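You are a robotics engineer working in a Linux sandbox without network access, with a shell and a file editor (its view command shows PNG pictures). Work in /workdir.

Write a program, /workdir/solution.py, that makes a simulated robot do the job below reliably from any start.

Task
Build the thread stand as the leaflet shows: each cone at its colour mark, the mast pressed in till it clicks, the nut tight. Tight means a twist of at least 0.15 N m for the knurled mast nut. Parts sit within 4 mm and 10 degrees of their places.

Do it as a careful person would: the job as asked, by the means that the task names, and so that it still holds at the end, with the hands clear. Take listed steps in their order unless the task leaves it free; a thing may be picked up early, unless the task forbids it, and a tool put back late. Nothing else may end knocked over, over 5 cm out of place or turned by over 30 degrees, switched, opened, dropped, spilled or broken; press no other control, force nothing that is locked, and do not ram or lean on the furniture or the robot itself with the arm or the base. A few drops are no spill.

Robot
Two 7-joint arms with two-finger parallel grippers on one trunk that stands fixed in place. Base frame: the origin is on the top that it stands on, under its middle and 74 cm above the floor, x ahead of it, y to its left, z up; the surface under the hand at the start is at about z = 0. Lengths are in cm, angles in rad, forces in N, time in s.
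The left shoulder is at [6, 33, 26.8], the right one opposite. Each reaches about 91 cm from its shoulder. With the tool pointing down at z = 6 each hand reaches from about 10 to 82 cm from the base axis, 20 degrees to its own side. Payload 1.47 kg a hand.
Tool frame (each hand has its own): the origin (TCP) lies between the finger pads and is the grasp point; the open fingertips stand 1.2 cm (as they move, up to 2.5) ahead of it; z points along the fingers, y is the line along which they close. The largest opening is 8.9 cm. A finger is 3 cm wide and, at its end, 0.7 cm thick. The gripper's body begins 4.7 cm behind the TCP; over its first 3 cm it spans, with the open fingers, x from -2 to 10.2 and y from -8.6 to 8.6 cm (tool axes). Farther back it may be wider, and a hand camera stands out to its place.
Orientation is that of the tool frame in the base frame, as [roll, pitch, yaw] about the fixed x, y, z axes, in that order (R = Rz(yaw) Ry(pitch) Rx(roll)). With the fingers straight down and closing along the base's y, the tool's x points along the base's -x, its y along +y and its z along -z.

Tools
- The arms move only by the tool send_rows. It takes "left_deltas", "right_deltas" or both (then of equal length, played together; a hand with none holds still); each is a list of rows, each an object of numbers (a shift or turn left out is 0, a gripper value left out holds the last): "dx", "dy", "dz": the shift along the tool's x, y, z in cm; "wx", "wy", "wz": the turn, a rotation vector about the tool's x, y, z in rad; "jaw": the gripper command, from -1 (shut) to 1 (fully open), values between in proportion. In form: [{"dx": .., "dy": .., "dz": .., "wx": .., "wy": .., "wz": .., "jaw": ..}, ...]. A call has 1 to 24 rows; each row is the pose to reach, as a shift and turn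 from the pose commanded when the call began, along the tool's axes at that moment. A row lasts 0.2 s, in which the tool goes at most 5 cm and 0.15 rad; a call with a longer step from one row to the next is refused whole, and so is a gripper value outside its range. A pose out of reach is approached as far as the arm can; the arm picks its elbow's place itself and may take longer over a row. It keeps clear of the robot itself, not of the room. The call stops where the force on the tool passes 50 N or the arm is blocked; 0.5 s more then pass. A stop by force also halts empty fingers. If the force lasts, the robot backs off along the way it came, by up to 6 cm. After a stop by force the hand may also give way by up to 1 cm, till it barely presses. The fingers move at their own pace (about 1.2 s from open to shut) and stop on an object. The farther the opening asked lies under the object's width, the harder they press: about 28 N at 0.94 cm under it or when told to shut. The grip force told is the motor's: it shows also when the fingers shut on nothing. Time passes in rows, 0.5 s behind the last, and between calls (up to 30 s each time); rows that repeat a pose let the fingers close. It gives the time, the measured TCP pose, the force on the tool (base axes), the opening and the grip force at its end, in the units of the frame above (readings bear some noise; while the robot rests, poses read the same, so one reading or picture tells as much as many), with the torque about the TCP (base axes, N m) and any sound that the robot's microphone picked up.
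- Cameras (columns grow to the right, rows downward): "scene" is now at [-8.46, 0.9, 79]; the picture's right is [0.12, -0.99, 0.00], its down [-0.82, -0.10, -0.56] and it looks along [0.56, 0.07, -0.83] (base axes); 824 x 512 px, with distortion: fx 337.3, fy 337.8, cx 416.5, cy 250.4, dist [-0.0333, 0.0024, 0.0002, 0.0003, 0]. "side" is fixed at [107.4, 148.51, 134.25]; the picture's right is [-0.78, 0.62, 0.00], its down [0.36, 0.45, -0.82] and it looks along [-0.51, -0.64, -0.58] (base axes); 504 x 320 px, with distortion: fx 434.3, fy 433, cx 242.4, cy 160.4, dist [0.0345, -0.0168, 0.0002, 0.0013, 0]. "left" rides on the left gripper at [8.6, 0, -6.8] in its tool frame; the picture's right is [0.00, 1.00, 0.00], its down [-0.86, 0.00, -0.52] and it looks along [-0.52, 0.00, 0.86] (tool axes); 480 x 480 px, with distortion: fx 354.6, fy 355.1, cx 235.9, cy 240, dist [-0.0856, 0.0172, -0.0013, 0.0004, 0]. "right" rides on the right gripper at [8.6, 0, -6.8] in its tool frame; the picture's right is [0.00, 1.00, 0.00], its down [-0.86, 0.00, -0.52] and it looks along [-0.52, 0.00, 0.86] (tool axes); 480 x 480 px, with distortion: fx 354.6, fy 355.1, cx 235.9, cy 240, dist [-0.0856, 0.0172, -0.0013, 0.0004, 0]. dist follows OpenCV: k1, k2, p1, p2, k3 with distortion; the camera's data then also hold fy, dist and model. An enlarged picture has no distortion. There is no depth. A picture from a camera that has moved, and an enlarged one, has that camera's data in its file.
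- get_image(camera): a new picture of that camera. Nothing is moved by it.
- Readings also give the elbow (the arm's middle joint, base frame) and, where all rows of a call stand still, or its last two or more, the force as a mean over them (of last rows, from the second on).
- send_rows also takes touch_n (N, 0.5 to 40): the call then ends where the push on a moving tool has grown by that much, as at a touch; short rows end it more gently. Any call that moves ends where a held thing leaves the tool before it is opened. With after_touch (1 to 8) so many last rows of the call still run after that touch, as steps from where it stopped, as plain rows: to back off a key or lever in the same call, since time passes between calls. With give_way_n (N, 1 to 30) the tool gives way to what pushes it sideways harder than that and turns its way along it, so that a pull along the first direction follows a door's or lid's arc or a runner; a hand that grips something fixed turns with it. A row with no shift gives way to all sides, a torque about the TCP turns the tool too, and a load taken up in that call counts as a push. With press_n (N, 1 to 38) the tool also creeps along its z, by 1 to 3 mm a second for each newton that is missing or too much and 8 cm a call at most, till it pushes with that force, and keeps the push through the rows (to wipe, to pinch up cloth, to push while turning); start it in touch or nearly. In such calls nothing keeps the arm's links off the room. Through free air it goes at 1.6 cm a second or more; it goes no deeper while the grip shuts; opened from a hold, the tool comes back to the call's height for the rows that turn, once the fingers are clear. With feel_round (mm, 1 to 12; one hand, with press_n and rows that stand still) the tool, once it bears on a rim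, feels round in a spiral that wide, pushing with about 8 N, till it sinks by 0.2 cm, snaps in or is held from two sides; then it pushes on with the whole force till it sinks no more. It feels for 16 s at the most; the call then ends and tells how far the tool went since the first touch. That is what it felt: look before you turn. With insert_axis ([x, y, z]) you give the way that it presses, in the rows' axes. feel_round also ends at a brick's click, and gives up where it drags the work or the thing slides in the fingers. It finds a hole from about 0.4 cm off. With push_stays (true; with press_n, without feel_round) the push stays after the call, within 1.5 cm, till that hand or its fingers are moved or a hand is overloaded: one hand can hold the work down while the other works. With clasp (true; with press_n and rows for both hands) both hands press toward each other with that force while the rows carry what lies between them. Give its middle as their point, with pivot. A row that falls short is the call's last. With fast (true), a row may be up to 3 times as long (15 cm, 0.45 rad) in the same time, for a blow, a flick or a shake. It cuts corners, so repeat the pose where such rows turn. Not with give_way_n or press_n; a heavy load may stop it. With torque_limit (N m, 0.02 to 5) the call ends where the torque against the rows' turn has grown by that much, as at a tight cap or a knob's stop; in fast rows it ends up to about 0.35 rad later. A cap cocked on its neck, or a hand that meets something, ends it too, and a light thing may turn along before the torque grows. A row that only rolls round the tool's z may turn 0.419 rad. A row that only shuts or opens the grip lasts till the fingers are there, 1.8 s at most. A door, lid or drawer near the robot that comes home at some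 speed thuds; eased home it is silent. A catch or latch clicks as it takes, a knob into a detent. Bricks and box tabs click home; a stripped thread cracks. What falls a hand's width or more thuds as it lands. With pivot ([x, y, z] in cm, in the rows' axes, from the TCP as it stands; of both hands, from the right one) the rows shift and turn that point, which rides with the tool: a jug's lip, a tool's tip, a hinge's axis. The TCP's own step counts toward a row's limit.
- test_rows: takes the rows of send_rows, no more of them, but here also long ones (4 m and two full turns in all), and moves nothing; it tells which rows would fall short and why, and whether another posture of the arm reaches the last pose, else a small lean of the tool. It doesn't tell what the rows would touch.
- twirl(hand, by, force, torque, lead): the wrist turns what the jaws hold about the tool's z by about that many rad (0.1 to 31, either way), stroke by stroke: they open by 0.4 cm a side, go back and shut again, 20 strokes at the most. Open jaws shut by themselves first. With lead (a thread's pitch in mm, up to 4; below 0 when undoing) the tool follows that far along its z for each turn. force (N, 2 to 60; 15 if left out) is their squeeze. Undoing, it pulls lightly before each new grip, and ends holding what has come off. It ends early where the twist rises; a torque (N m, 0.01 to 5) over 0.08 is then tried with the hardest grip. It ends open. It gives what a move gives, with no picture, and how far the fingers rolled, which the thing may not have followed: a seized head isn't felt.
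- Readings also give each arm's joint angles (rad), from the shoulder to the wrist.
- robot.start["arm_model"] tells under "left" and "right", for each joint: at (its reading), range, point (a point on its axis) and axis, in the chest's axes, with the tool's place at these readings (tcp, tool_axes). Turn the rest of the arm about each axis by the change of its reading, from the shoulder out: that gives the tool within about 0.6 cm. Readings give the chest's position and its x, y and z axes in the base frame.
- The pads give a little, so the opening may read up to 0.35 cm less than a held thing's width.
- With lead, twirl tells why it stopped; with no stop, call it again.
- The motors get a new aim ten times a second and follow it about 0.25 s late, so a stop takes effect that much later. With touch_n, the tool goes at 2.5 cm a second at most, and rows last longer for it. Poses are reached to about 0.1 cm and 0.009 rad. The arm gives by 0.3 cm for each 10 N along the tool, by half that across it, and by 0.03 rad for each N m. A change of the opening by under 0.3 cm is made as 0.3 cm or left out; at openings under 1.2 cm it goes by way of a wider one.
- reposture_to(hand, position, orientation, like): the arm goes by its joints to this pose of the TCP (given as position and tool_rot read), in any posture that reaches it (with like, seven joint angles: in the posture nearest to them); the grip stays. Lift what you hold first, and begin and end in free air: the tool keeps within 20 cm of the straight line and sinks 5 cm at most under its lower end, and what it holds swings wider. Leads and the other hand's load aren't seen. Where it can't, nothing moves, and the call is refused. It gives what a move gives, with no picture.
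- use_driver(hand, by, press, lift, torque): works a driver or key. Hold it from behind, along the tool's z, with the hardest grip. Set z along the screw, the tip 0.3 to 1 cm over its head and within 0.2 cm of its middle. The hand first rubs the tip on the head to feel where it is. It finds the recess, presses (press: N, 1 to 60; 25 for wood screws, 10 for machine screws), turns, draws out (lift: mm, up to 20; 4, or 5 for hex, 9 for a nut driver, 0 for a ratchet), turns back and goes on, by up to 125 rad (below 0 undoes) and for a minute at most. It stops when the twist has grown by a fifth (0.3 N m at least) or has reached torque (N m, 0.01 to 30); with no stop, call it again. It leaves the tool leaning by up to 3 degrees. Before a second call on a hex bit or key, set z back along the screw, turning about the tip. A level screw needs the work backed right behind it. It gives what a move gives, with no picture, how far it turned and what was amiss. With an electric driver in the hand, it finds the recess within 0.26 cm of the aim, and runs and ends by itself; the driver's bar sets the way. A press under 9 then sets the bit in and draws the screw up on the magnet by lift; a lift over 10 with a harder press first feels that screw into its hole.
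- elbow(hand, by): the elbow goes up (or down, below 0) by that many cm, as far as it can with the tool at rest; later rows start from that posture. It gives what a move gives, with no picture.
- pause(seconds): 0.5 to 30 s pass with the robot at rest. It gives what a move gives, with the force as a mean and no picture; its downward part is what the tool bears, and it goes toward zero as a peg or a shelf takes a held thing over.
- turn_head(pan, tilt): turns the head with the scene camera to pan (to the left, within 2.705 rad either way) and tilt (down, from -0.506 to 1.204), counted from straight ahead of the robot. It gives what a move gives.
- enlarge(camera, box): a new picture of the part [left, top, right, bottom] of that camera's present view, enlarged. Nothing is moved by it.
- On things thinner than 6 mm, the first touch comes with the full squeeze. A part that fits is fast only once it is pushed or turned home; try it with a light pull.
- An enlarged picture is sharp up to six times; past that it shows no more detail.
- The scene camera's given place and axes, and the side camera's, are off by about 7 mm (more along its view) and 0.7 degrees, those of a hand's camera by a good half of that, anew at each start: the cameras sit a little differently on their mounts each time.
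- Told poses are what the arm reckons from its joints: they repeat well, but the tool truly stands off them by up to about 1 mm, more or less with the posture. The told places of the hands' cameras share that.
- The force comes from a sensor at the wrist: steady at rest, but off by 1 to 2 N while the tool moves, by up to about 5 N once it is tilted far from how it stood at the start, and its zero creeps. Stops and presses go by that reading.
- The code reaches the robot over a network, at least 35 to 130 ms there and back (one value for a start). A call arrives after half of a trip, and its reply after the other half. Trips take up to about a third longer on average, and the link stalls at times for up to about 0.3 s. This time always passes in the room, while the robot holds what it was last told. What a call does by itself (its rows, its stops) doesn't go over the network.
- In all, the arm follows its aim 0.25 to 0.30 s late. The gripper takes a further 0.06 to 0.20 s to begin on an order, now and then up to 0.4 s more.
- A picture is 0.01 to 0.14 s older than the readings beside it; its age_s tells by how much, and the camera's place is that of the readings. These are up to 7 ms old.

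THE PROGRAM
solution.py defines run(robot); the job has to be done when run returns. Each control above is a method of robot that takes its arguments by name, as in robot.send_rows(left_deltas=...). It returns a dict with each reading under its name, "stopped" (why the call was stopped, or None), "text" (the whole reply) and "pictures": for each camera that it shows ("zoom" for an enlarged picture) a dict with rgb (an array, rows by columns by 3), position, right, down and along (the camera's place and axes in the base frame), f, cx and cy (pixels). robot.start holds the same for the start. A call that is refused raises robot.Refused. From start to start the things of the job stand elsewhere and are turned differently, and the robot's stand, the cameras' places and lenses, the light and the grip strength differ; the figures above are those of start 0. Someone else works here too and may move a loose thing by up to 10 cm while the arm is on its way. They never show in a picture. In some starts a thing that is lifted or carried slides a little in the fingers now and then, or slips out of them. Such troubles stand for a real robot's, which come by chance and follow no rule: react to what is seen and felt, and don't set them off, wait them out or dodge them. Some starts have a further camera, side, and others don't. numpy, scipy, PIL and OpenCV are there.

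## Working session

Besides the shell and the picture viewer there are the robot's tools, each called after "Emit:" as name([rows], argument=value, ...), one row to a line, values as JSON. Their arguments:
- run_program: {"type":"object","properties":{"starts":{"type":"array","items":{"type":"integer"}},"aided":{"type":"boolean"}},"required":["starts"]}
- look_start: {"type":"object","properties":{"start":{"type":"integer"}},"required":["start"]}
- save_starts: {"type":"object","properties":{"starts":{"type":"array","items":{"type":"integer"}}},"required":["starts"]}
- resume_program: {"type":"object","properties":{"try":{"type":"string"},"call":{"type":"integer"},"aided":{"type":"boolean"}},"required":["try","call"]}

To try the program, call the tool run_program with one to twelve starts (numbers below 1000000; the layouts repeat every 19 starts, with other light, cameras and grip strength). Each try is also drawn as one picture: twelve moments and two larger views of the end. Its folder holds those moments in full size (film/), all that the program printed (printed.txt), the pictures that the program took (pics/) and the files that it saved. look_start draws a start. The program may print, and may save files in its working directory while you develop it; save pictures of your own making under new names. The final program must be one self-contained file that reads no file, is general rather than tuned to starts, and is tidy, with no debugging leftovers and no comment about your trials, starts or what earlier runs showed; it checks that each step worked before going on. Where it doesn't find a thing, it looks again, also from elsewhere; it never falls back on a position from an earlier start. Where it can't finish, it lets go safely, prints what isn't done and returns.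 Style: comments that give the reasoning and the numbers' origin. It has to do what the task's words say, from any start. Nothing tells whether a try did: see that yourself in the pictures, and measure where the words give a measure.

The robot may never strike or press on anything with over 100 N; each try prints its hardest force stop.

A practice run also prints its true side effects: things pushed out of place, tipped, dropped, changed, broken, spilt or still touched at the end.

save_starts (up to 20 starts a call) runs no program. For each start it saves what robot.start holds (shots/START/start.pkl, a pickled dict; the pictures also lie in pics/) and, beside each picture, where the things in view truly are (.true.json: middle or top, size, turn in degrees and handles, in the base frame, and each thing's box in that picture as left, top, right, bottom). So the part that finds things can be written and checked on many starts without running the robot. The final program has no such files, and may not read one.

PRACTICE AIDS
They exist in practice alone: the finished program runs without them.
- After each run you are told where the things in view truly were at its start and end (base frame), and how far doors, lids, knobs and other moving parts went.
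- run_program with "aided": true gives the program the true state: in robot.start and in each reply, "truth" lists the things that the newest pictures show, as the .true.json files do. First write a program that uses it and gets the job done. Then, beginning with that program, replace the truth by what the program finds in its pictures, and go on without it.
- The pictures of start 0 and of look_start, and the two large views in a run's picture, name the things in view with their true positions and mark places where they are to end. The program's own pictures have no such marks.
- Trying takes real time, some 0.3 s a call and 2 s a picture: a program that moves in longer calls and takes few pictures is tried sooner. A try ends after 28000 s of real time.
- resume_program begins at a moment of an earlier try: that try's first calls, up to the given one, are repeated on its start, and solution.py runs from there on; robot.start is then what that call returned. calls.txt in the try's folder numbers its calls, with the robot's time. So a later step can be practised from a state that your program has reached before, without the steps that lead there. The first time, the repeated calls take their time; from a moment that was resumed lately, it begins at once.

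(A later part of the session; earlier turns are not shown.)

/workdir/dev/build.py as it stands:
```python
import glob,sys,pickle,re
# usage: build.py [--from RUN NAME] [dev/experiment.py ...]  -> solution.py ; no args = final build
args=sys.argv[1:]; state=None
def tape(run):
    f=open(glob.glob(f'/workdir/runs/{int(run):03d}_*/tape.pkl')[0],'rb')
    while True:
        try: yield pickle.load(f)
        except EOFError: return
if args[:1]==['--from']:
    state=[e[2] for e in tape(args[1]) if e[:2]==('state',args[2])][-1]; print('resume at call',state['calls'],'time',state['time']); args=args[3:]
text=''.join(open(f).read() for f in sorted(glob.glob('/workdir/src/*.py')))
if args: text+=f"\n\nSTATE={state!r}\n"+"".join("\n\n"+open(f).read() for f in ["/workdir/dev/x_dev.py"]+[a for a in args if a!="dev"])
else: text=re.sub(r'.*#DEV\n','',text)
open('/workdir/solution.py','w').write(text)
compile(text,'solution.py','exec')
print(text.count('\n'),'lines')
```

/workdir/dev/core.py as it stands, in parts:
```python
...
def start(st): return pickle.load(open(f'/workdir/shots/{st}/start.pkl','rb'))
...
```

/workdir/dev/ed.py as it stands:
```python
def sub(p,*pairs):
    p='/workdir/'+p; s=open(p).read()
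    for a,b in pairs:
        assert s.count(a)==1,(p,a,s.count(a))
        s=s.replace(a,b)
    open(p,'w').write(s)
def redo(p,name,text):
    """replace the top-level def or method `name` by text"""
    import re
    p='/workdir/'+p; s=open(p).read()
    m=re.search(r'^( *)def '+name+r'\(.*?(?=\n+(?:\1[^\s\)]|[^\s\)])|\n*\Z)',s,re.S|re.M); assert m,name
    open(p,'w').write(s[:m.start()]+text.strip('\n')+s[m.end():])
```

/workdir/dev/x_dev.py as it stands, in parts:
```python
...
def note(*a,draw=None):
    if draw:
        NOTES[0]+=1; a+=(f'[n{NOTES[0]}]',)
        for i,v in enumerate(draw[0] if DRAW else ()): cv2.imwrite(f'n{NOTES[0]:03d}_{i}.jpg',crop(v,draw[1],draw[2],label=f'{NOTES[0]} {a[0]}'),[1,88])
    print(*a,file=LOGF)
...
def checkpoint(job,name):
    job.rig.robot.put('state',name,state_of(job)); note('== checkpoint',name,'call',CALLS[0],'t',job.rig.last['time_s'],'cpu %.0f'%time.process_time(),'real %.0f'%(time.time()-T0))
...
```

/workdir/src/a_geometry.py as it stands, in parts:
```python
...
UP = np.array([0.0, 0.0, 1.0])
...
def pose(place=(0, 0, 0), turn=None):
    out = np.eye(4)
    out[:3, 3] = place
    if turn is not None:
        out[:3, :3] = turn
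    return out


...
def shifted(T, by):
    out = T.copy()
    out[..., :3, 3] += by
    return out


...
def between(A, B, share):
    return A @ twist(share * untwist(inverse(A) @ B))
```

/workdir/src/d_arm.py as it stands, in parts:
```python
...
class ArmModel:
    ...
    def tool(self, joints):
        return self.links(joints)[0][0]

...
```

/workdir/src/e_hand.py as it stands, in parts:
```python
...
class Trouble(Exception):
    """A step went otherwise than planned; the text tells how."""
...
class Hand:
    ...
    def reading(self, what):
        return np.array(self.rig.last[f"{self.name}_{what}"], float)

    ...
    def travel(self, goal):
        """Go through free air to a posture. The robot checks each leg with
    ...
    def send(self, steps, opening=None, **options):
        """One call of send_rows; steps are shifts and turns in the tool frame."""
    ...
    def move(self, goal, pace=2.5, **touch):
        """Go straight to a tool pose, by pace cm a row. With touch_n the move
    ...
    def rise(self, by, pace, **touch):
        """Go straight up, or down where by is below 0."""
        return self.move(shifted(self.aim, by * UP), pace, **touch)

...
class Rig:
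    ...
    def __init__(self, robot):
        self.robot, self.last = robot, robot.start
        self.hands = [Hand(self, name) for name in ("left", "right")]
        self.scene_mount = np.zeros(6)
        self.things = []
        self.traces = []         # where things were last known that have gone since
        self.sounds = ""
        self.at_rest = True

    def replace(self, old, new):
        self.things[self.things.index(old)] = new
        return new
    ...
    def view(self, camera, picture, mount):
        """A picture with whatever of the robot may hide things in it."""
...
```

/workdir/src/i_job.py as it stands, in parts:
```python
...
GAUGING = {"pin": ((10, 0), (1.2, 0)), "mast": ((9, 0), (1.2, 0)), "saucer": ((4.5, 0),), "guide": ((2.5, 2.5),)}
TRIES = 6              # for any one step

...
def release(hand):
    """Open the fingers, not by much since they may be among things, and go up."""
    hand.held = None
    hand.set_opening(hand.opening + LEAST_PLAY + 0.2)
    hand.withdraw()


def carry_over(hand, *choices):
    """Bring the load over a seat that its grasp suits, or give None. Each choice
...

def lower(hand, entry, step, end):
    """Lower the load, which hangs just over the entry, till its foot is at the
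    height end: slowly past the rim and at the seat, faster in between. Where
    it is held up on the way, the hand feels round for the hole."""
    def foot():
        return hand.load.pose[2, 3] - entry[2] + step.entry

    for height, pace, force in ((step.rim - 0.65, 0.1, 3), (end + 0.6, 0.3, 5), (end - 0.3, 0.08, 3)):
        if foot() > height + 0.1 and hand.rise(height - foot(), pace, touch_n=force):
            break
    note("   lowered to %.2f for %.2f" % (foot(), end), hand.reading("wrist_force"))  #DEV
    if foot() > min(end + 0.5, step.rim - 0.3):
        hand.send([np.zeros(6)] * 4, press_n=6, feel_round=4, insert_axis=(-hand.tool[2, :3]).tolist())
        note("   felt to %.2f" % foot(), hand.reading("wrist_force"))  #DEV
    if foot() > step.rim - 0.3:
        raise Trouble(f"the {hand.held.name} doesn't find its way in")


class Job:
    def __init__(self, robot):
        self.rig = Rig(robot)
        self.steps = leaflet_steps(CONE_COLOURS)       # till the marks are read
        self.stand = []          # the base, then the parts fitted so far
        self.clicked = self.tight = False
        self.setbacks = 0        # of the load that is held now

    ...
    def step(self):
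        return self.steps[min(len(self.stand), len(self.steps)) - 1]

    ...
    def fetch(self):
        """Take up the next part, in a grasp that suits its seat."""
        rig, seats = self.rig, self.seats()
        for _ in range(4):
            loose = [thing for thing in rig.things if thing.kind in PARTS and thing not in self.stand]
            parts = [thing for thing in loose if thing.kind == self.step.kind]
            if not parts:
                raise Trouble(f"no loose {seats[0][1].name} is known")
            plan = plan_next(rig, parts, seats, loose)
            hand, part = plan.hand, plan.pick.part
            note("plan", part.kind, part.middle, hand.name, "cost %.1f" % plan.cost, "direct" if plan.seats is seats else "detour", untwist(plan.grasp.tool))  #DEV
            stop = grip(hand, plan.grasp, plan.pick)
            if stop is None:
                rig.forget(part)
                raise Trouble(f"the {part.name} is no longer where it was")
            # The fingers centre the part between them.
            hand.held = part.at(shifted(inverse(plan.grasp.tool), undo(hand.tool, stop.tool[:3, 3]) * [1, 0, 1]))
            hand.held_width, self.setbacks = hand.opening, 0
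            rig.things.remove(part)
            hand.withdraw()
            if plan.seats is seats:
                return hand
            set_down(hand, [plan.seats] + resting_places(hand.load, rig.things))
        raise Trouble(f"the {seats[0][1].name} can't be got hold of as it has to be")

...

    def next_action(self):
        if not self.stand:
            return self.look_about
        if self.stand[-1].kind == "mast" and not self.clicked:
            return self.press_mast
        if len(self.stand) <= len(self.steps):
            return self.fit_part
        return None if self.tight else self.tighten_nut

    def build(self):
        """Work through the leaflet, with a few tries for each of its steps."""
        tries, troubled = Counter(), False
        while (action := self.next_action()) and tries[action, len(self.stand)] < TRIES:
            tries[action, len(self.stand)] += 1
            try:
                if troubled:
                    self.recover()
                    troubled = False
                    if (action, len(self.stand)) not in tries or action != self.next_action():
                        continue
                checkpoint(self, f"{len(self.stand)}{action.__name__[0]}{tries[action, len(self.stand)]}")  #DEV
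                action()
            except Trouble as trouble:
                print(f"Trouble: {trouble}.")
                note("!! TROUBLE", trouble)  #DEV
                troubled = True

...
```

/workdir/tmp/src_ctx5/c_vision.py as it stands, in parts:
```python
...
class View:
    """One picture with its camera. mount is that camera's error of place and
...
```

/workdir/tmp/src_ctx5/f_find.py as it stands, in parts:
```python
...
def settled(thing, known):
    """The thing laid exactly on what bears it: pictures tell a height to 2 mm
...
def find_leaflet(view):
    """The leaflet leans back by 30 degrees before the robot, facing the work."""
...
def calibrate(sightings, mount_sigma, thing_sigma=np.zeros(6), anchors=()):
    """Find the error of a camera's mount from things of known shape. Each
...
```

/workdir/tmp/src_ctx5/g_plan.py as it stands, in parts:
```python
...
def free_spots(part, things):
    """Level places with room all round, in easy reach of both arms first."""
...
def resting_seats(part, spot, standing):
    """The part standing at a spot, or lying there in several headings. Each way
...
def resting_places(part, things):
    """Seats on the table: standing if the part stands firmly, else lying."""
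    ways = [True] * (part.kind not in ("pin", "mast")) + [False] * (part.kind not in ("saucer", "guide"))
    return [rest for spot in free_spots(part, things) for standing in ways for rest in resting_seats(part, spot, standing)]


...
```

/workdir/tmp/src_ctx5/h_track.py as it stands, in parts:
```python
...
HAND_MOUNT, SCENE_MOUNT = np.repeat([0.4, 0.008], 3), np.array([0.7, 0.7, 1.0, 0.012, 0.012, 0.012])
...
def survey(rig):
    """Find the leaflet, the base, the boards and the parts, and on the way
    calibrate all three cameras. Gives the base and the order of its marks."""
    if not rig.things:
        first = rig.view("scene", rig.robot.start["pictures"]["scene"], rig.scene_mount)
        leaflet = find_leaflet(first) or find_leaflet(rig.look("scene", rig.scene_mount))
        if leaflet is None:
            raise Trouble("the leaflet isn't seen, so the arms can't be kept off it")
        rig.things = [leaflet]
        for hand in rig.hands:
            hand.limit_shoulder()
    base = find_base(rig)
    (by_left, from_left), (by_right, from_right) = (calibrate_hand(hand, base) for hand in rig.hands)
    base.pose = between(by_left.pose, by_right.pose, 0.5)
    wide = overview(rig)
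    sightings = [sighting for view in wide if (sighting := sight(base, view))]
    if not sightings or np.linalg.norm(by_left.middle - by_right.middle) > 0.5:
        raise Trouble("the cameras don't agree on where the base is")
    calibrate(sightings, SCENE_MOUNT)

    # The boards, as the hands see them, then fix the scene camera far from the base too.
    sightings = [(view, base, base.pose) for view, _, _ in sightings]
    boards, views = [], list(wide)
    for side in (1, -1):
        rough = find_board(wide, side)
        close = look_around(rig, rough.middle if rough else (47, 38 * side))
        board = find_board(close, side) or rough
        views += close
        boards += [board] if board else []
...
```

```bash
cd /workdir; cat src/f_find.py; sed -n 30,90p src/a_geometry.py; cat src/b_shapes.py
```

```text
# ---------------------------------------------------------------------------
# Finding things without knowing where they are.
# ---------------------------------------------------------------------------

BEARERS = ("board", "base", "rest")       # what a loose part may lie on
SURE = 0.5             # edge support of a right fit is 0.5 to 0.9, of a wrong one under 0.42


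def lies(kind):
    """The turns in which a thing of this kind can come to rest."""
    def headings(count, whole=TAU):
        return spin(2, np.arange(count) * whole / count)

    upright, over, on_side = np.eye(3)[None], spin(0, [np.pi]), spin(0, np.pi / 2)
    if kind == "base":
        return headings(90)
    if kind == "mast":
        return np.concatenate([headings(72) @ on_side, headings(72) @ spin(1, np.pi / 2)])
    if kind == "guide":
        return np.concatenate([headings(48, np.pi), headings(48, np.pi) @ over, headings(96) @ on_side])
    if kind == "saucer":         # it may hang over a board's edge
        return np.concatenate([upright, over, headings(8) @ spin(0, 0.33), headings(8) @ spin(0, 2.8)])
    if kind == "pin":
        return np.concatenate([upright, headings(24, np.pi) @ on_side])
    if kind == "nut":
        return np.concatenate([upright, over, headings(16) @ on_side, headings(8) @ spin(0, 0.8)])
    return np.concatenate([upright, over, headings(20) @ spin(0, 1.65), headings(20) @ spin(0, 1.42)])


def ground_height(places, known, inset=0.0):
    """The height of the table, or of what lies flat on it, at these places."""
    height = np.zeros(places.shape[:-1])
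    for thing in known:
        if thing.kind in BEARERS:
            own, (size, centre) = undo(thing.pose, places), thing.shape.boxes[0]
            inside = (abs(own[..., :2]) < np.divide(size[:2], 2) - inset).all(-1)
            height = np.maximum(height, inside * (thing.pose[2, 3] + centre[2] + size[2] / 2))
    return height


def settled(thing, known):
    """The thing laid exactly on what bears it: pictures tell a height to 2 mm
    only, and a lean to 3 degrees."""
    middle, turn = thing.middle, thing.pose[:3, :3]
    level = UP * np.sign(thing.axis[2])
    if angle_between(thing.axis, level) < 0.05:
        turn = least_turn(thing.axis, level) @ turn
    place = pose(middle - turn @ thing.shape.middle, turn)
    points = apply(place, np.vstack([thing.shape.points, thing.shape.hull, thing.shape.fixed_edges[:, :3]]))
    gap = (points[:, 2] - ground_height(points, known, 0.15)).min()
    return thing.at(shifted(place, -gap * UP)) if abs(gap) < 0.45 else thing


def near(thing, things, gap=14.0):
    """The others that may hide part of a thing or touch it."""
    return [other for other in things if other is not thing and other.kind != "leaflet"
            and np.linalg.norm(other.middle - thing.middle) < gap + other.shape.radius + thing.shape.radius / 2]


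def hiders(thing, things):
    return [other for other in near(thing, things) if other.kind not in ("board", "rest")]


def colouring(thing, views, others=()):
    """The share of a thing that has its colour in the pictures."""
    core = apply(thing.pose, thing.shape.core)
    values = [sample(view.likeness(thing.shape.colour), view.project(core[seen]))
              for view in views for seen in [view.shows(core, others)] if seen.any()]
    return float(np.concatenate(values).mean()) if values else 0.0


def evidence(thing, views, others):
    """For choosing between two fits at one place. It counts the edges that are
    borne out, since a saucer taken for upside down explains fewer, but as well."""
    return sum((support(thing, [view], others)[0] - 0.4) * len(view.edges(thing, others)) for view in views)


def search(kind, views, known, count=1, around=None):
    """Up to count things of a kind that are not known yet, anywhere or within
    a circle (x, y, radius). Colour tells where to try, each lie of the shape is
    laid down there, and the edges decide."""
    shape, turns, known = SHAPES[kind], lies(kind), list(known)
    step = max(0.35, shape.radius / 16)
    seeds = table_grid(step)
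    if around is not None:
        seeds = seeds[np.linalg.norm(seeds[:, :2] - around[:2], axis=1) < around[2]]
    seeds[:, 2] = ground_height(seeds, known) + 1.0
    solid = [thing for thing in known if thing.kind not in BEARERS]
    inside, hits, masks = [], [], []
    for view in views:
        mask, scale = view.likeness(shape.colour), view.scale(view.ground(view.centre, 0)[0])
        inside.append(view.inside(view.project(seeds)))
        hits.append(inside[-1] & (sample(maximum_filter(mask, int(1.6 * scale) + 1), view.project(seeds)) > 0.6))
        # A patch much wider than the thing is something else.
        width = int(scale * (6 + 2 * np.median(np.ptp(shape.hull, axis=0))))
        masks.append(mask * (1 - 0.7 * cv2.blur(mask, (width, width))))

    # Places where many of the pictures have the colour nearby.
    seeds = seeds[np.sum(hits, 0) >= np.maximum(0.4 * np.sum(inside, 0), 1)]
    if len(seeds):
        seeds = seeds[gaps(np.c_[seeds, np.zeros(len(seeds))], known, -np.inf) > 0.2]
    shown = np.array([view.shows(seeds, solid) for view in views])
    seeds, shown = seeds[shown.any(0)], shown[:, shown.any(0)]
    if not len(seeds):
        return []

    middles, colour = np.tile(seeds, (len(turns), 1, 1)), np.zeros((len(turns), len(seeds)))
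    for i, turn in enumerate(turns):
        feet = (shape.points - shape.middle) @ turn.T
        feet = feet[feet[:, 2] < feet[:, 2].min() + 1.5]
        feet = feet[np.argsort(feet[:, 2])[::len(feet) // 40 + 1]]
        middles[i, :, 2] = (ground_height(seeds[:, None] + 0.8 * feet, known) - feet[:, 2]).max(1)
        core = middles[i, :, None] + (shape.core - shape.middle) @ turn.T
        for view, mask, seen in zip(views, masks, shown):
            if seen.any():
                colour[i, seen] += sample(mask, view.project(core[seen])).mean(1)
    colour /= shown.sum(0)
    # Tried last are places that only one picture shows, and those on the base,
    # which has some parts' colours.
    on_base = abs(seeds[:, 2] - 1 - BASE_TOP) < 0.2
    priority, need = (1 - 0.5 / shown.sum(0)) * (1 - 0.5 * on_base), SURE + 0.2 + 0.15 * on_base

    found = []
    for _ in range(count + 14):
        best = ((colour.max(0) > 0.2) * colour.max(0) * priority).argmax()
        if len(found) == count or colour[:, best].max() <= 0.2:
            break
        close = np.linalg.norm(seeds[:, :2] - seeds[best, :2], axis=1) < 1.3 + 0.2 * shape.radius
        here = [view for view in views if view.inside(view.project(seeds[close])).any()]
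        guesses = []
        for i in np.argsort(-colour[:, close].max(1))[:45]:
            some = np.flatnonzero(close)[np.argsort(-colour[i, close])[:25]]
            guess = Thing(kind, pose(middles[i, some[0]] - turns[i] @ shape.middle, turns[i]))
            shifts, score = middles[i, some] - guess.middle, 0.5 * colour[i, some]
            for view in here:
                edges = shape.edges(undo(guess.pose, view.eye[:3, 3]))
                edges = edges[::len(edges) // 80 + 1]
                at = view.project(apply(guess.pose, edges[:, :3]) + shifts[:, None])
                spread = 0.4 * step * view.scale(guess.middle)
                score += view.agreement(at, view.outline(guess.pose, edges)[1], spread).mean(1) / len(here)
            guesses.append((score.max(), guess.at(shifted(guess.pose, shifts[score.argmax()]))))
        colour[:, close] = 0
        fits = []
        for _, guess in sorted(guesses, key=lambda pair: -pair[0])[:5]:
            others = hiders(guess, known)
            sigma = [1, 1, 0, 0, 0, 0.05] if kind == "base" else [0.5, 0.5, 0.3, 0.15, 0.15, 0.15]
            fit = refine(guess, here, sigma, others, step * np.array([1.2, 0.8, 0.5, 0.3]))
            edges, colours = support(fit, here, others)[0], colouring(fit, here, others)
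            if edges < 0.22 and not fits:
                break
            # It has to rest on something, and can't share its place with another thing.
            if (edges + 0.3 * colours > need[best] and abs(gaps(specks(fit), near(fit, known)).min()) < 0.6
                    and all(np.linalg.norm(fit.middle - other.middle) > 1 for other in others)):
                fits.append(fit)
        if fits:
            thing = max(fits, key=lambda fit: evidence(fit, here, hiders(fit, known)))
            found.append(thing)
            known.append(thing)
            colour[:, np.linalg.norm(seeds[:, :2] - thing.middle[:2], axis=1) < 0.7 * shape.radius] = 0
    return found


def find_leaflet(view):
    """The leaflet leans back by 30 degrees before the robot, facing the work."""
    guesses = [slide(Thing("leaflet", pose((27, 0, 0.3), spin(2, np.pi / 2 + yaw) @ spin(0, -0.53))), view, 9)
               for yaw in np.arange(-0.24, 0.25, 0.02)]
    best = refine(max(guesses, key=lambda guess: support(guess, [view])[0]), [view], [1, 1, 0, 0, 0, 0.03],
                  reaches=(0.6, 0.4, 0.3))
    return best if support(best, [view])[0] > 0.3 else None


def find_board(views, side):
    """The board on the left (side 1) or right (-1). Its frame barely shows
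    against the table, so it is found by the rim of its felt, in a plan of the
    table drawn from the pictures."""
    cell = 0.2
    places = np.stack(np.meshgrid(np.arange(*TABLE[0], cell), side * np.arange(-8, TABLE[1][1], cell), BOARD_TOP), -1)
    flat, felt, count = places.reshape(-1, 3), 0, 1e-3
    for view in views:
        seen = view.inside(view.project(flat))
        # What stands on the rim is neither felt nor wood, and so counts for nothing.
        felt = felt + seen * sample(view.likeness("felt") - view.likeness("wood"), view.project(flat))
        count = count + seen
    plan = (felt / count).reshape(places.shape[:2]).astype(np.float32)
    around = np.stack(np.meshgrid(cell * np.arange(-100, 101), side * cell * np.arange(-100, 101), 0), -1)[:, :, 0]
    guesses = []
    for turn in spin(2, np.arange(-0.8, 0.8, 0.025)):
        beyond = (abs(around @ turn)[..., :2] - np.divide(FELT, 2)).max(-1)
        rims = [-beyond * np.exp(-(beyond / width) ** 2) for width in (0.5, 2.5)]
        pattern = sum(rim / abs(rim).sum() for rim in rims) + 0.3 * (beyond < 0) / (beyond < 0).sum()
        score = cv2.filter2D(plan, -1, pattern.astype(np.float32), borderType=cv2.BORDER_CONSTANT)
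        guesses.append((score.max(), Thing("board", pose(flat[score.argmax()] * [1, 1, 0], turn))))
    score, board = max(guesses, key=lambda guess: guess[0])
    return refine(board, views, [0.2, 0.2, 0, 0, 0, 0.02], reaches=(0.25, 0.2, 0.15)) if score > 0.8 else None


def furnishings(board, views):
    """The four pin cups or the two rests that stand on a board."""
    sets = [[Thing(kind, board.pose @ pose(turn=spin(2, half)) @ pose(place)) for place in places]
            for kind, places in (("cup", CUP_PLACES), ("rest", REST_PLACES)) for half in (0, np.pi)]
    return max(sets, key=lambda things: np.mean([colouring(t, views) + support(t, views)[0] for t in things]))


def calibrate(sightings, mount_sigma, thing_sigma=np.zeros(6), anchors=()):
    """Find the error of a camera's mount from things of known shape. Each
    sighting is a view, a thing, and the pose in which the view seems to show
    it. The things may move together by thing_sigma; that move is given back.
    anchors are further views, each with a thing whose place is certain."""
    mount, sigma = sightings[0][0].mount, np.r_[mount_sigma, thing_sigma] + 1e-6
    frame = pose(sightings[0][1].middle)
    pixels = [view.project(apply(seeming, thing.shape.hull)) for view, thing, seeming in sightings]
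    pairs = [sighting[:2] for sighting in sightings] + list(anchors)

    def place(x, k):
        view, thing = pairs[k]
        return view.told @ twist(x[:6]), about(frame, x[6:] * (k < len(sightings))) @ thing.pose

    def misses(x):
        off = [view.project(apply(where, thing.shape.hull), eye) - pixels[k]
               for k, (view, thing, _) in enumerate(sightings) for eye, where in [place(x, k)]]
        return np.r_[np.ravel(np.vstack(off)) / 3, x / sigma]

    x = least_squares(misses, np.zeros(12), x_scale=sigma, loss="soft_l1").x
    x = fit_edges([(view, thing, ()) for view, thing in pairs], place, sigma, (0.35, 0.25, 0.15, 0.1, 0.08, 0.08), x)
    mount[:] = x[:6]
    return about(frame, x[6:])


def sight(thing, view):
    """The sighting of a thing by a camera that may still be 2 cm off, or None."""
    seen = refine(slide(thing, view, 3.0), [view], [0.5, 0.5, 0.5, 0.02, 0.02, 0.03], (), (0.5, 0.3, 0.15))
    edges, share = support(seen, [view])
    return (view, thing, seen.pose) if edges > SURE and share > 0.4 else None
    out[..., i, j] = -np.sin(angle)
    return out


def pose(place=(0, 0, 0), turn=None):
    out = np.eye(4)
    out[:3, 3] = place
    if turn is not None:
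        out[:3, :3] = turn
    return out


def apply(T, points):
    return np.asarray(points, float) @ T[:3, :3].T + T[:3, 3]


def undo(T, points):
    return (np.asarray(points, float) - T[:3, 3]) @ T[:3, :3]


def shifted(T, by):
    out = T.copy()
    out[..., :3, 3] += by
    return out


def twist(six):
    """The pose given by a shift and a rotation vector."""
    return pose(six[:3], cv2.Rodrigues(np.array(six[3:6], float))[0])


def about(frame, six):
    """The move given by a shift along, and a turn about, a frame's axes."""
    return frame @ twist(six) @ inverse(frame)


def untwist(T):
    return np.r_[T[:3, 3], Rotation.from_matrix(T[:3, :3]).as_rotvec()]


def unit(v):
    return v / (np.linalg.norm(v, axis=-1, keepdims=True) + 1e-12)


def angle_between(a, b):
    return float(np.arccos(np.clip(unit(a) @ unit(b), -1, 1)))


def least_turn(a, b):
    """The smallest rotation that takes direction a to direction b."""
    axis = np.cross(a, b)
    if np.linalg.norm(axis) < 1e-6:
        axis = np.cross(a, [0.6, 0.8, 0.1])
    return twist(np.r_[0, 0, 0, unit(axis) * angle_between(a, b)])[:3, :3]


def between(A, B, share):
    return A @ twist(share * untwist(inverse(A) @ B))


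# ---------------------------------------------------------------------------
# The things of the job, as tubes and boxes. One description serves to find a
# thing in a picture, to tell what hides it, and to keep the hands off it.
# ---------------------------------------------------------------------------

Tube = namedtuple("Tube", "z0 z1 r0 r1 bore")     # round the thing's z
Box = namedtuple("Box", "size centre")
AROUND = spin(2, np.arange(8) * TAU / 8)[:, 0]
EDGE_STEP = 0.22       # spacing of the points that stand for an edge


def circle(radius, centre):
    a = np.linspace(0, TAU, int(np.clip(TAU * radius / EDGE_STEP, 16, 48)), endpoint=False)
    return np.c_[centre + radius * np.c_[np.cos(a), np.sin(a), 0 * a], -np.sin(a), np.cos(a), 0 * a]


def line(p, q):
    """Points along an edge, each with the edge's direction. The ends are left
    out, where a picture blurs one edge into the next."""
    p, q = np.array(p, float), np.array(q, float)
    count = int(np.clip(np.linalg.norm(q - p) / EDGE_STEP, 2, 28))
    share = (np.arange(count)[:, None] + 1) / (count + 1)
    return np.c_[p + share * (q - p), np.tile(unit(q - p), (count, 1))]


def rectangle(size, centre):
    c = [np.add(centre, [sx * size[0] / 2, sy * size[1] / 2, 0]) for sx, sy in ((1, 1), (-1, 1), (-1, -1), (1, -1))]
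    return np.vstack([line(c[i - 1], c[i]) for i in range(4)])


class Shape:
    def __init__(self, colour="", tubes=(), boxes=(), marks=()):
        """The first tube or box has the colour; marks are further edges."""
        self.colour, self.tubes, self.boxes = colour, tubes, boxes
        edges, fill, hull = list(marks), [], []
        for b in boxes:
            signs = np.array(list(itertools.product((-1, 1), repeat=3)))
            corners = b.centre + signs * np.divide(b.size, 2)
            hull.append(corners)
            edges += [line(corners[i], corners[j]) for i, j in itertools.combinations(range(8), 2)
                      if (signs[i] != signs[j]).sum() == 1]
            ticks = [np.linspace(0.8 - side / 2, side / 2 - 0.8, min(int(side / 1.5), 7)) if side > 3 else [0]
                     for side in b.size]
            fill.append(np.array(list(itertools.product(*ticks))) + b.centre)
        for t in tubes:
            for z, r in ((t.z0, t.r0), (t.z1, t.r1)):
                edges += [circle(v, (0, 0, z)) for v in (r, t.bore) if v]
                hull.append(circle(r, (0, 0, z))[:, :3])
            levels = np.linspace(0, 1, int(t.z1 - t.z0) // 2 + 3)[1:-1]
            fill.append(np.vstack([(t.z0 + share * (t.z1 - t.z0)) * UP + 0.75 * (t.r0 + share * (t.r1 - t.r0)) * AROUND
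                                   for share in levels]))
        self.fixed_edges = np.vstack(edges)
        self.hull = np.vstack(hull or [self.fixed_edges[:, :3]])
        self.middle = (self.hull.min(0) + self.hull.max(0)) / 2
        self.radius = np.linalg.norm(self.hull - self.middle, axis=1).max()
        self.core = (fill + [self.hull])[0]       # points that show the colour from any side
        flanks = [np.linspace(t.r0 * out + t.z0 * UP, t.r1 * out + t.z1 * UP, 9) for t in tubes for out in AROUND]
        points = np.vstack([self.hull, self.fixed_edges[:, :3], *flanks])
        self.points = points[np.unique(np.round(points / 0.7), axis=0, return_index=True)[1]]

    def distance(self, points):
        """Signed distance of points, given in the shape's frame."""
        x, y, z = points[..., 0], points[..., 1], points[..., 2]
        best = np.full(z.shape, np.inf)
        r = np.hypot(x, y) if self.tubes else None
        for t in self.tubes:
            side = r - np.interp(z, (t.z0, t.z1), (t.r0, t.r1))
            if t.bore:
                side = np.maximum(side, t.bore - r)
            end = np.maximum(t.z0 - z, z - t.z1)
            best = np.minimum(best, np.where((side > 0) & (end > 0), np.hypot(side, end), np.maximum(side, end)))
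        for b in self.boxes:
            dx, dy, dz = (abs(v - c) - s / 2 for v, c, s in zip((x, y, z), b.centre, b.size))
            outside = np.sqrt(np.maximum(dx, 0) ** 2 + np.maximum(dy, 0) ** 2 + np.maximum(dz, 0) ** 2)
            best = np.minimum(best, outside + np.minimum(np.maximum(np.maximum(dx, dy), dz), 0))
        return best

    def hides(self, points, eye, margin):
        """Which points lie behind the shape, swollen by margin, for this eye."""
        rays = unit(eye - points)
        nearest = ((self.middle - points) * rays).sum(1)
        miss = np.linalg.norm(points + nearest[:, None] * rays - self.middle, axis=1)
        half = np.sqrt(np.maximum((self.radius + abs(margin)) ** 2 - miss ** 2, 0))
        at, end = np.maximum(nearest - half, 0.03), nearest + half
        hidden, going = np.zeros(len(points), bool), np.flatnonzero((half > 0) & (end > 0))
        while len(going):
            gap = self.distance(points[going] + at[going, None] * rays[going]) - margin
            hidden[going] = gap < 0
            at[going] += np.maximum(gap, 0.1)
            going = going[(gap >= 0) & (at[going] < end[going])]
        return hidden

    def edges(self, eye):
        """The edges and outlines that an eye sees, in the shape's frame."""
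        edges = [self.fixed_edges]
        for t in self.tubes:
            # A tube's outline runs where the line of sight grazes its flank.
            graze = (t.r0 + (t.r1 - t.r0) / (t.z1 - t.z0) * (eye[2] - t.z0)) / (np.hypot(*eye[:2]) + 1e-9)
            if abs(graze) < 0.95 and t.z1 - t.z0 > 0.5:
                for a in np.arctan2(eye[1], eye[0]) + np.arccos(graze) * np.array([1, -1]):
                    out = np.array([np.cos(a), np.sin(a), 0])
                    edges.append(line(t.r0 * out + t.z0 * UP, t.r1 * out + t.z1 * UP))
        edges = np.vstack(edges)
        edges = edges[self.distance(edges[:, :3]) > -0.01]
        return edges[~self.hides(edges[:, :3], eye, -0.012)]


# All sizes were measured in enlarged pictures taken from several sides. Each
# part's frame has its origin in the middle of the face that goes down in the
# finished stand, and its x along the stand.
BASE_TOP, SOCKET_TOP, BOARD_TOP, REST_TOP = 2.1, 3.5, 1.2, 2.4
ROW_Y = 0.5                    # the holes and the socket lie off the base's middle
STATIONS = (-11.0, -4.7, 4.7, 11.0)
MARK_Y = -3.4
CONE_COLOURS = ("red", "yellow", "teal", "pink")
FELT = (28.5, 24.5)            # the lining of a board
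CUP_PLACES = [(-11.0, y, BOARD_TOP) for y in (-9.6, -3.2, 3.2, 9.6)]      # in a board's frame
REST_PLACES = [(8.7, y, BOARD_TOP) for y in (-6.5, 6.5)]

SHAPES = {
    "base": Shape("slate", boxes=[Box((29, 9, 1.8), (0, 0, 1.2)), Box((3.22, 2.42, 1.4), (0, ROW_Y, 2.8))],
                  marks=[circle(0.86, (x, ROW_Y, BASE_TOP + 0.03)) for x in STATIONS]
                  + [rectangle((3.2, 1.4), (x, MARK_Y, BASE_TOP + 0.05)) for x in STATIONS]
                  + [rectangle((2.14, 1.34), (0, ROW_Y, SOCKET_TOP))]),
    "pin": Shape("steel", [Tube(0.06, 8.94, 0.5, 0.5, 0)], marks=[circle(0.38, (0, 0, 0)), circle(0.38, (0, 0, 9))]),
    "saucer": Shape("white", [Tube(0, 0.25, 2.6, 2.37, 0.55), Tube(0.03, 1.2, 2.6, 2.6, 2.37)]),
    "holder": Shape("black", [Tube(0, 3.4, 1.2, 0.85, 0.55)]),
    **{colour: Shape(colour, [Tube(0.72, 7.5, 2.15, 1.56, 0), Tube(0, 0.3, 2.15, 2.15, 1.3),
                              Tube(7.5, 8.2, 0.89, 0.89, 0.6)]) for colour in CONE_COLOURS},
    "mast": Shape("grey", [Tube(17.5, 18.75, 0.3, 0.3, 0)],
                  [Box((1.8, 1.0, 16.5), (0, 0, 8.25)), Box((1.2, 0.8, 1.0), (0, 0, 17.0))]),
    "guide": Shape("slate", boxes=[Box((24.4, 1.8, 0.6), (0, 0, 0.3)), Box((2.8, 2.2, 1.0), (0, 0, 0.5))],
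                   marks=[circle(0.62, (x, 0, 0.72)) for x in STATIONS] + [rectangle((1.28, 0.88), (0, 0, 1.0))]),
    "nut": Shape("brass", [Tube(0.8, 2.0, 1.28, 1.28, 0.29), Tube(0, 0.5, 0.78, 0.78, 0.29),
                           Tube(0.48, 0.82, 0.72, 1.25, 0.29)]),
    "board": Shape("felt", boxes=[Box((30, 26, BOARD_TOP), (0, 0, BOARD_TOP / 2))],
                   marks=[rectangle(FELT, (0, 0, BOARD_TOP))]),
    "cup": Shape("brown", [Tube(0, 1.6, 1.1, 1.1, 0.58)]),
    "rest": Shape("brown", boxes=[Box((9.6, 0.95, 1.2), (0, 0, 0.6))]),
    # The outline that the wide open fingers show their own camera, in the tool frame.
    "fingers": Shape(marks=[line(np.multiply(p, (1, side, 1)), np.multiply(q, (1, side, 1))) for side in (1, -1)
                            for p, q in (((-1.1, 4.44, 1.06), (1.1, 4.44, 1.06)),
                                         ((-1.42, 4.44, 0.6), (-1.42, 4.44, -1.4)),
                                         ((1.6, 5.15, 0.7), (1.6, 5.15, -0.5)),
                                         ((1.49, 4.6, 1.09), (1.49, 5.2, 1.09)))]),
    # An A3 sheet on a card. Its frame has x across the sheet and z up along it.
    "leaflet": Shape(boxes=[Box((42, 0.4, 29.7), (0, 0, 14.85))]),
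}


class Thing:
    def __init__(self, kind, place, shape=None):
        self.kind, self.pose, self.shape = kind, place, shape or SHAPES[kind]

    @property
    def name(self):
        return self.kind + " cone" * (self.kind in CONE_COLOURS)

    @property
    def middle(self):
        return apply(self.pose, self.shape.middle)

    @property
    def axis(self):
        return self.pose[:3, 2]

    def at(self, place):
        return Thing(self.kind, place, self.shape)

    def distance(self, points):
        return self.shape.distance(undo(self.pose, points))
```

```bash
cd /workdir; grep -n "def follow\|def travel\|class Refusal\|def raised\|def carry_over" src/*.py; sed -n '/^def carry_over/,/^def aim_load/p' src/i_job.py
```

```text
src/d_arm.py:131:    def raised(self, joints, by):
src/e_hand.py:21:class Refusal(Trouble):
src/e_hand.py:166:    def follow(self, legs):
src/e_hand.py:189:    def travel(self, goal):
src/h_track.py:143:def follow_stand(stand, views):
src/i_job.py:72:def carry_over(hand, *choices):
def carry_over(hand, *choices):
    """Bring the load over a seat that its grasp suits, or give None. Each choice
    is a list of seats; the first easy one is taken, else the least hard."""
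    grasp, best = Grasp(0, inverse(hand.held.pose), hand.held_width), None
    for seats in choices:
        best = best_seat(hand, seats, grasp, best.cost if best else np.inf) or best
        if best and best.cost < EASY:
            break
    if best:
        hand.other.park()
        hand.travel(best.joints)
    return best


def set_down(hand, rests):
    """Lay the load on the table in the first of these ways that its grasp suits."""
    for seats in rests:
        if stop := carry_over(hand, seats):
            if not hand.move(shifted(stop.tool, 0.6 * UP), 0.4, touch_n=4):
                hand.move(shifted(stop.tool, -0.2 * UP), 0.08, touch_n=2.5)
            hand.rig.things.append(seats[0][1])
            return release(hand)
    raise Trouble(f"there is no place to set the {hand.held.name} down")


def put_aside(hand):
    """Set the load down anywhere; a pin or mast held from above has to stand."""
    load, things = hand.load, hand.rig.things
    upright = [rest for spot in free_spots(load, things) for rest in resting_seats(load, spot, True)]
    set_down(hand, resting_places(load, things) + upright)


def aim_load(hand, place):
```

```bash
cd /workdir; python3 - <<'E'
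exec(open('/workdir/dev/ed.py').read())
redo('src/i_job.py','set_down','''
def set_down(hand, *choices):
    """Lay the load on the table in one of these ways, if its grasp suits any."""
    stop = carry_over(hand, *choices)
    if stop is not None:
        if not hand.move(shifted(stop.tool, 0.6 * UP), 0.4, touch_n=4):
            hand.move(shifted(stop.tool, -0.2 * UP), 0.08, touch_n=2.5)
        hand.rig.things.append(settled(stop.part, hand.rig.things))
        release(hand)
    return stop is not None
''')
redo('src/i_job.py','put_aside','''
def put_aside(hand):
    """Set the load down anywhere; a pin or mast held from above has to stand."""
    load, things = hand.load, hand.rig.things
    upright = [rest for spot in free_spots(load, things) for rest in resting_seats(load, spot, True)]
    if not (set_down(hand, *resting_places(load, things)) or set_down(hand, *upright)):
        raise Trouble(f"there is no place to set the {load.name} down")
''')
redo('src/i_job.py','lower','''
def lower(hand, entry, step, end):
    """Lower the load, which hangs just over the entry, till its foot is at the
    height end in the base's frame: slowly past the rim and at the seat, faster
    in between. Where the rim holds it up, a firmer push lets the chamfer lead
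    it in; failing that, the hand feels round for the hole."""
    def foot():
        return hand.load.pose[2, 3] - entry[2] + step.entry

    for force in (3, 7):
        for height, pace in ((step.rim - 0.65, 0.1), (end + 0.6, 0.3), (end - 0.3, 0.08)):
            # The force reading errs by 2 N more in the faster stretch.
            if foot() > height + 0.1 and hand.rise(height - foot(), pace, touch_n=force + 2 * (pace > 0.1)):
                break
        note("   lowered to %.2f for %.2f" % (foot(), end), hand.reading("wrist_force"))  #DEV
        if foot() < min(end + 0.5, step.rim - 0.3):
            return
    hand.send([np.zeros(6)] * 4, press_n=6, feel_round=4, insert_axis=(-hand.tool[2, :3]).tolist())
    note("   felt to %.2f" % foot(), hand.reading("wrist_force"))  #DEV
    if foot() > step.rim - 0.3:
        raise Trouble(f"the {hand.held.name} doesn't find its way in")
''')
sub('src/i_job.py',('''            set_down(hand, [plan.seats] + resting_places(hand.load, rig.things))
''','''            if not set_down(hand, plan.seats):
                put_aside(hand)
'''),
('''        self.clicked = self.tight = False
''','''        self.clicked = self.tight = self.troubled = False
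'''),
('''    def next_action(self):
''','''    def next_action(self):
        if self.troubled:
            return self.recover
'''),
("TRIES = 6 ","TRIES = 7 "))
redo('src/i_job.py','build','''
    def build(self):
        """Work through the leaflet, with a few tries for each of its steps."""
        tries = Counter()
        while (action := self.next_action()) and tries[action, len(self.stand)] < TRIES:
            tries[action, len(self.stand)] += 1
            checkpoint(self, f"{len(self.stand)}{action.__name__[0]}{tries[action, len(self.stand)]}")  #DEV
            try:
                action()
                self.troubled = False
            except (Trouble, ValueError) as trouble:       # the latter from a fit that has nothing to go by
                print(f"Trouble: {trouble}.")
                note("!! TROUBLE", trouble, "" if isinstance(trouble, Trouble) else __import__("traceback").format_exc())  #DEV
                self.troubled = True
''')
sub('src/h_track.py',('''    if not rig.things:
        first = rig.view("scene", rig.robot.start["pictures"]["scene"], rig.scene_mount)
        leaflet''','''    first = View(rig.robot.start["pictures"]["scene"], rig.scene_mount)
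    if not rig.things:
        leaflet'''),
('''    calibrate(sightings, SCENE_MOUNT)
    rig.things += [base]''','''    calibrate(sightings, SCENE_MOUNT)
    rig.things = [find_leaflet(first) or rig.things[0], base]
    rig.things += '''),
("rig.things +=  + boards","rig.things += boards"))
E
sed -n '/^def survey/,/^def add_parts/p' src/h_track.py
```

```text
def survey(rig):
    """Find the leaflet, the base, the boards and the parts, and on the way
    calibrate all three cameras. Gives the base and the order of its marks."""
    first = View(rig.robot.start["pictures"]["scene"], rig.scene_mount)
    if not rig.things:
        leaflet = find_leaflet(first) or find_leaflet(rig.look("scene", rig.scene_mount))
        if leaflet is None:
            raise Trouble("the leaflet isn't seen, so the arms can't be kept off it")
        rig.things = [leaflet]
        for hand in rig.hands:
            hand.limit_shoulder()
    base = find_base(rig)
    (by_left, from_left), (by_right, from_right) = (calibrate_hand(hand, base) for hand in rig.hands)
    base.pose = between(by_left.pose, by_right.pose, 0.5)
    wide = overview(rig)
    sightings = [sighting for view in wide if (sighting := sight(base, view))]
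    if not sightings or np.linalg.norm(by_left.middle - by_right.middle) > 0.5:
        raise Trouble("the cameras don't agree on where the base is")
    calibrate(sightings, SCENE_MOUNT)

    # The boards, as the hands see them, then fix the scene camera far from the base too.
    sightings = [(view, base, base.pose) for view, _, _ in sightings]
    boards, views = [], list(wide)
    for side in (1, -1):
        rough = find_board(wide, side)
        close = look_around(rig, rough.middle if rough else (47, 38 * side))
        board = find_board(close, side) or rough
        views += close
        boards += [board] if board else []
        sightings += [(view, board, rough.pose) for view in wide if rough and support(board, [view])[1] > 0.3]
    calibrate(sightings, SCENE_MOUNT)
    rig.things = [find_leaflet(first) or rig.things[0], base]
    rig.things += boards + [thing for board in boards for thing in furnishings(board, views)]
    for kind, count in PARTS.items():
        add_parts(rig, kind, count, views)
    note("survey scene", rig.scene_mount * np.repeat([10, 1000], 3), "missing", missing(rig), draw=(views, rig.things[1:], []))  #DEV
    return base, read_marks(base, from_left + from_right)


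def add_parts(rig, kind, count, views, around=None):
```

```bash
cd /workdir; python3 - <<'E'
exec(open('/workdir/dev/ed.py').read())
sub('src/h_track.py',('''    first = View(rig.robot.start["pictures"]["scene"], rig.scene_mount)
''',''),('leaflet = find_leaflet(first) or','leaflet = find_leaflet(rig.first_view) or'),('[find_leaflet(first) or','[find_leaflet(rig.first_view) or'))
sub('src/e_hand.py',('''        self.at_rest = True

''','''        self.at_rest = True
        self.first_view = self.view("scene", robot.start["pictures"]["scene"], self.scene_mount)

'''))
E
cat dev/t_plan2.py; python3 dev/build.py dev
```

```text
exec(open('/workdir/dev/core.py').read())
def scene(st):
    c=pickle.load(open(f'/workdir/tmp/found{st}.pkl','rb')); T=[Thing(k,p) for k,p in c['things']]
    if st==17: T=[t for t in T if t.kind!='nut']+[Thing('nut',pose((45.9,10.2,1.28),spin(0,np.pi/2)))]
    return [settled(t,T) if t.kind in HOLDS else t for t in T]
if __name__=='__main__':
  for st in map(int,sys.argv[1:]):
    job=Job(FakeRobot(st)); rig=job.rig; rig.things=scene(st); job.stand=[rig.things[1]]; t0=time.time(); o=[]
    for h in rig.hands: h.limit_shoulder(); h.park()
    for step in job.steps:
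        seats=job.seats(); t1=time.time(); s=''
        for n in range(4):
            loose=[t for t in rig.things if t.kind in PARTS and t not in job.stand]; parts=[t for t in loose if t.kind==step.kind]; part=parts[0]
            try: plan=plan_next(rig,parts,seats,loose)
            except Trouble: s+=f' FAIL{part.middle}'; break
            part=plan.pick.part; lean=np.degrees(np.arccos(np.clip(-plan.pick.tool[2,2],-1,1)))
            s+=f"{'' if n==0 else '>'}{'' if part.kind==step.kind else '['+part.kind+']'}{plan.hand.name[0]}{plan.cost:.1f}"+(f'/{lean:.0f}' if lean>5 else '')
            if plan.seats is seats: break
            part=rig.replace(part,plan.seats[0][1])
        if time.time()-t1>8: s+=f'({time.time()-t1:.0f}s)'
        o.append(step.kind[:2]+':'+s); job.stand.append(rig.replace(part,seats[0][1]))
    print(st,'t%.0f'%(time.time()-t0),*o,flush=True)
2229 lines
```

```bash
cd /workdir; (OMP_NUM_THREADS=1 timeout 560 python3 dev/t_plan2.py 0 1 2 3 4 5 6 7 8 9 > tmp/p1.txt 2>&1 &  OMP_NUM_THREADS=1 timeout 560 python3 dev/t_plan2.py 10 11 12 13 14 15 16 17 18 > tmp/p2.txt 2>&1; wait); cat tmp/p1.txt tmp/p2.txt
```

```text
0 t19 pi:r0.5 pi:l0.5 pi:l0.5 pi:l0.5 sa:r2.1/15 sa:r2.3 sa:r2.3 sa:r2.6/15 ho:l0.8 ho:r0.8 ho:r3.5/20 ho:l3.9/21 re:l0.5 ye:l0.6 te:l0.5 pi:l0.5 ma:l2.1/46 gu:l1.3 nu:l0.8
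1 t51 pi:r0.6 pi:r0.6 pi:l0.5 pi:l0.5 sa:r2.3 sa:r2.2 sa:r2.0/8 sa:r2.3 ho:r0.8 ho:r0.9/15(10s) ho:r3.4/65 ho:r0.8>r3.5/66(20s) re:l0.8/15 ye:l0.5 te:l0.5 pi:l0.8 ma:l2.1/45 gu:l1.1 nu:l0.8
2 t49 pi:r0.6 pi:r0.6 pi:r0.7 pi:l0.8 sa:r2.6/15 sa:r2.3 sa:r2.2/25 sa:r3.0/15 ho:r0.9 ho:r0.8 ho:l3.7/19(14s) ho:r4.6/19(9s) re:l0.5 ye:l2.2/23 te:l0.5 pi:l0.6 ma:l2.1/45 gu:l1.1 nu:l0.8
3 t13 pi:r0.5 pi:r0.6 pi:r0.6 pi:r0.5 sa:r2.2 sa:r2.3 sa:r2.4 sa:r2.3 ho:r0.8 ho:r0.8 ho:r0.8 ho:r0.8 re:l0.7 ye:l0.6 te:l0.6 pi:l0.6 ma:l2.2/45 gu:l1.4 nu:r0.8/7
4 t22 pi:r0.5 pi:r0.5 pi:r0.6 pi:r0.6 sa:r2.3 sa:r2.0/9 sa:r2.2 sa:r1.8/5 ho:r0.8 ho:r0.8 ho:r3.6/64 ho:r4.6/20 re:r0.7/15 ye:r0.5 te:l0.7 pi:l0.5 ma:l2.2/45 gu:l1.1 nu:l0.8
5 t18 pi:r0.6 pi:r0.5 pi:r0.5 pi:l0.5 sa:r2.3 sa:r2.3 sa:r2.3 sa:r2.2 ho:r0.8 ho:r0.8 ho:r0.8 ho:l4.2/19 re:l0.5 ye:r2.9/19 te:l0.5 pi:l0.7 ma:l2.1/45 gu:l1.1 nu:l0.9
6 t26 pi:r0.6 pi:r0.6 pi:r0.5 pi:r0.7 sa:r2.3 sa:r2.3 sa:r2.5 sa:r2.6/15 ho:r0.9 ho:r0.9/10 ho:r3.6/64 ho:r4.8/20 re:l0.7 ye:r0.5 te:l0.6 pi:l0.7 ma:l2.3/30 gu:l1.2 nu:l3.1/32
7 t32 pi:r0.6 pi:r0.5 pi:l0.6 pi:l0.6 sa:r2.2 sa:r2.3 sa:r2.0/15 sa:l2.7/15 ho:r0.8 ho:r0.8 ho:l4.5/20 ho:r0.9/10>l4.1/21(15s) re:l0.6 ye:l0.7 te:l0.7 pi:l0.7 ma:l2.3/45 gu:l1.3 nu:l0.9
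8 t42 pi:r0.6 pi:r0.6 pi:r0.6 pi:r0.6 sa:r2.3 sa:r2.4 sa:r2.3/15 sa:r2.3 ho:r0.9 ho:r4.4/19(12s) ho:r4.4/19 ho:l1.0>r3.8/21(14s) re:l0.5 ye:l0.5 te:l0.7 pi:l0.6 ma:l2.0/45 gu:l1.1 nu:l0.8
9 t26 pi:r0.6 pi:r0.6 pi:l0.6 pi:l0.5 sa:r2.4 sa:r2.3 sa:r2.4/9 sa:r2.2/15 ho:r0.8 ho:l0.8 ho:r3.4/64 ho:l0.8>l3.8/21(10s) re:l0.5 ye:l2.1/34 te:l0.7 pi:l0.5 ma:l2.1/45 gu:l1.0 nu:l0.9
10 t34 pi:l0.9 pi:l0.6 pi:l0.5 pi:l0.5 sa:l2.4 sa:r1.8/8 sa:r2.3 sa:r2.2 ho:r1.4/15(12s) ho:r0.9/15 ho:r0.8 ho:l0.8 re:l0.7 ye:l0.6 te:l0.7 pi:l0.7 ma:l2.3/45 gu:l1.3 nu:l3.0/15
11 t21 pi:r0.5 pi:r0.5 pi:l0.5 pi:l0.5 sa:r2.3 sa:r2.3 sa:r2.0/23 sa:r2.0/16 ho:r0.8 ho:r0.9 ho:r0.8 ho:l4.6/19 re:l0.6 ye:l0.6 te:l0.6 pi:l0.6 ma:l2.0/45 gu:l1.3 nu:l1.0
12 t56 pi:r0.5 pi:r0.5 pi:r0.5 pi:l0.5 sa:r2.4 sa:r2.2 sa:r2.3 sa:r2.2 ho:l0.8 ho:r3.3/63(10s) ho:l0.7>l3.9/36(14s) ho:l0.7/6>l3.9/36(10s) re:l0.6 ye:l0.5 te:l0.5 pi:l0.5 ma:l2.1/45 gu:l1.0 nu:l5.6/60>l3.1/15(13s)
13 t18 pi:r0.6 pi:r0.5 pi:r0.5 pi:r0.5 sa:r2.3 sa:r2.3 sa:r2.3 sa:r2.3 ho:r0.8 ho:r0.9 ho:r0.9 ho:r4.4/20 re:l0.6 ye:r0.5 te:l0.5 pi:l0.6 ma:l2.5/45 gu:l1.2 nu:r3.3/13
14 t19 pi:l0.6 pi:r0.5 pi:l0.6 pi:l0.6 sa:r2.3 sa:r2.2 sa:r1.9/15 sa:l2.9/15 ho:r0.8 ho:r0.8 ho:r0.9/15 ho:l0.8 re:l0.6 ye:l0.6 te:l0.7 pi:l0.7 ma:l2.3/45 gu:l1.4 nu:l0.9
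15 t14 pi:r0.6 pi:r0.6 pi:l0.5 pi:l0.5 sa:r2.4 sa:l2.2 sa:r2.4 sa:r2.2/9 ho:r0.9 ho:r0.9 ho:r0.8 ho:r0.9 re:l0.5 ye:l1.8/17 te:l0.7/7 pi:l0.7 ma:l1.9/45 gu:l1.0 nu:l0.8
16 t26 pi:r0.6 pi:r0.6 pi:r0.6 pi:r0.5 sa:r2.3 sa:r2.6/15 sa:r2.5 sa:r2.3/15 ho:r0.8 ho:r0.9 ho:r3.4/16(8s) ho:r4.7/20 re:l0.9/15 ye:r0.6 te:l0.5 pi:l0.5 ma:l1.9/45 gu:l1.0 nu:l0.8
17 t17 pi:r0.6 pi:r0.7 pi:r0.6 pi:r0.6 sa:r2.4 sa:r2.2 sa:r2.2/11 sa:r2.3/5 ho:r0.9 ho:r0.9 ho:r0.9 ho:r3.5/33 re:l0.6 ye:r0.5 te:l0.6 pi:l0.8 ma:l2.3/29 gu:l1.2 nu:l3.0/15
18 t35 pi:r0.7 pi:r0.6 pi:r0.6 pi:r0.6 sa:r2.5 sa:r2.6 sa:r2.5 sa:r2.7 ho:r1.0 ho:r0.9 ho:r5.5/20 ho:r2.4/16>l3.5/21(10s) re:r0.6 ye:r0.5 te:l0.5 pi:r0.5 ma:l2.0/45 gu:l1.4/15 nu:r5.3/75>r2.5/60(8s)
```

```bash
cd /workdir; python3 dev/build.py dev
cat > dev/lg.sh <<'E'
#!/bin/bash
# usage: lg.sh RUN  -> condensed log
f=$(ls /workdir/runs/$(printf %03d $1)_*/log.txt)
for x in $f; do echo "##### $x"; grep -v "aim reset\|confirm" $x | awk '/^   #/{ if ($0 ~ /leant|blocked|out of reach|heard/) print substr($0,1,260); next} {print substr($0,1,200)}'; done
E
chmod +x dev/lg.sh
```

```text
2229 lines
```

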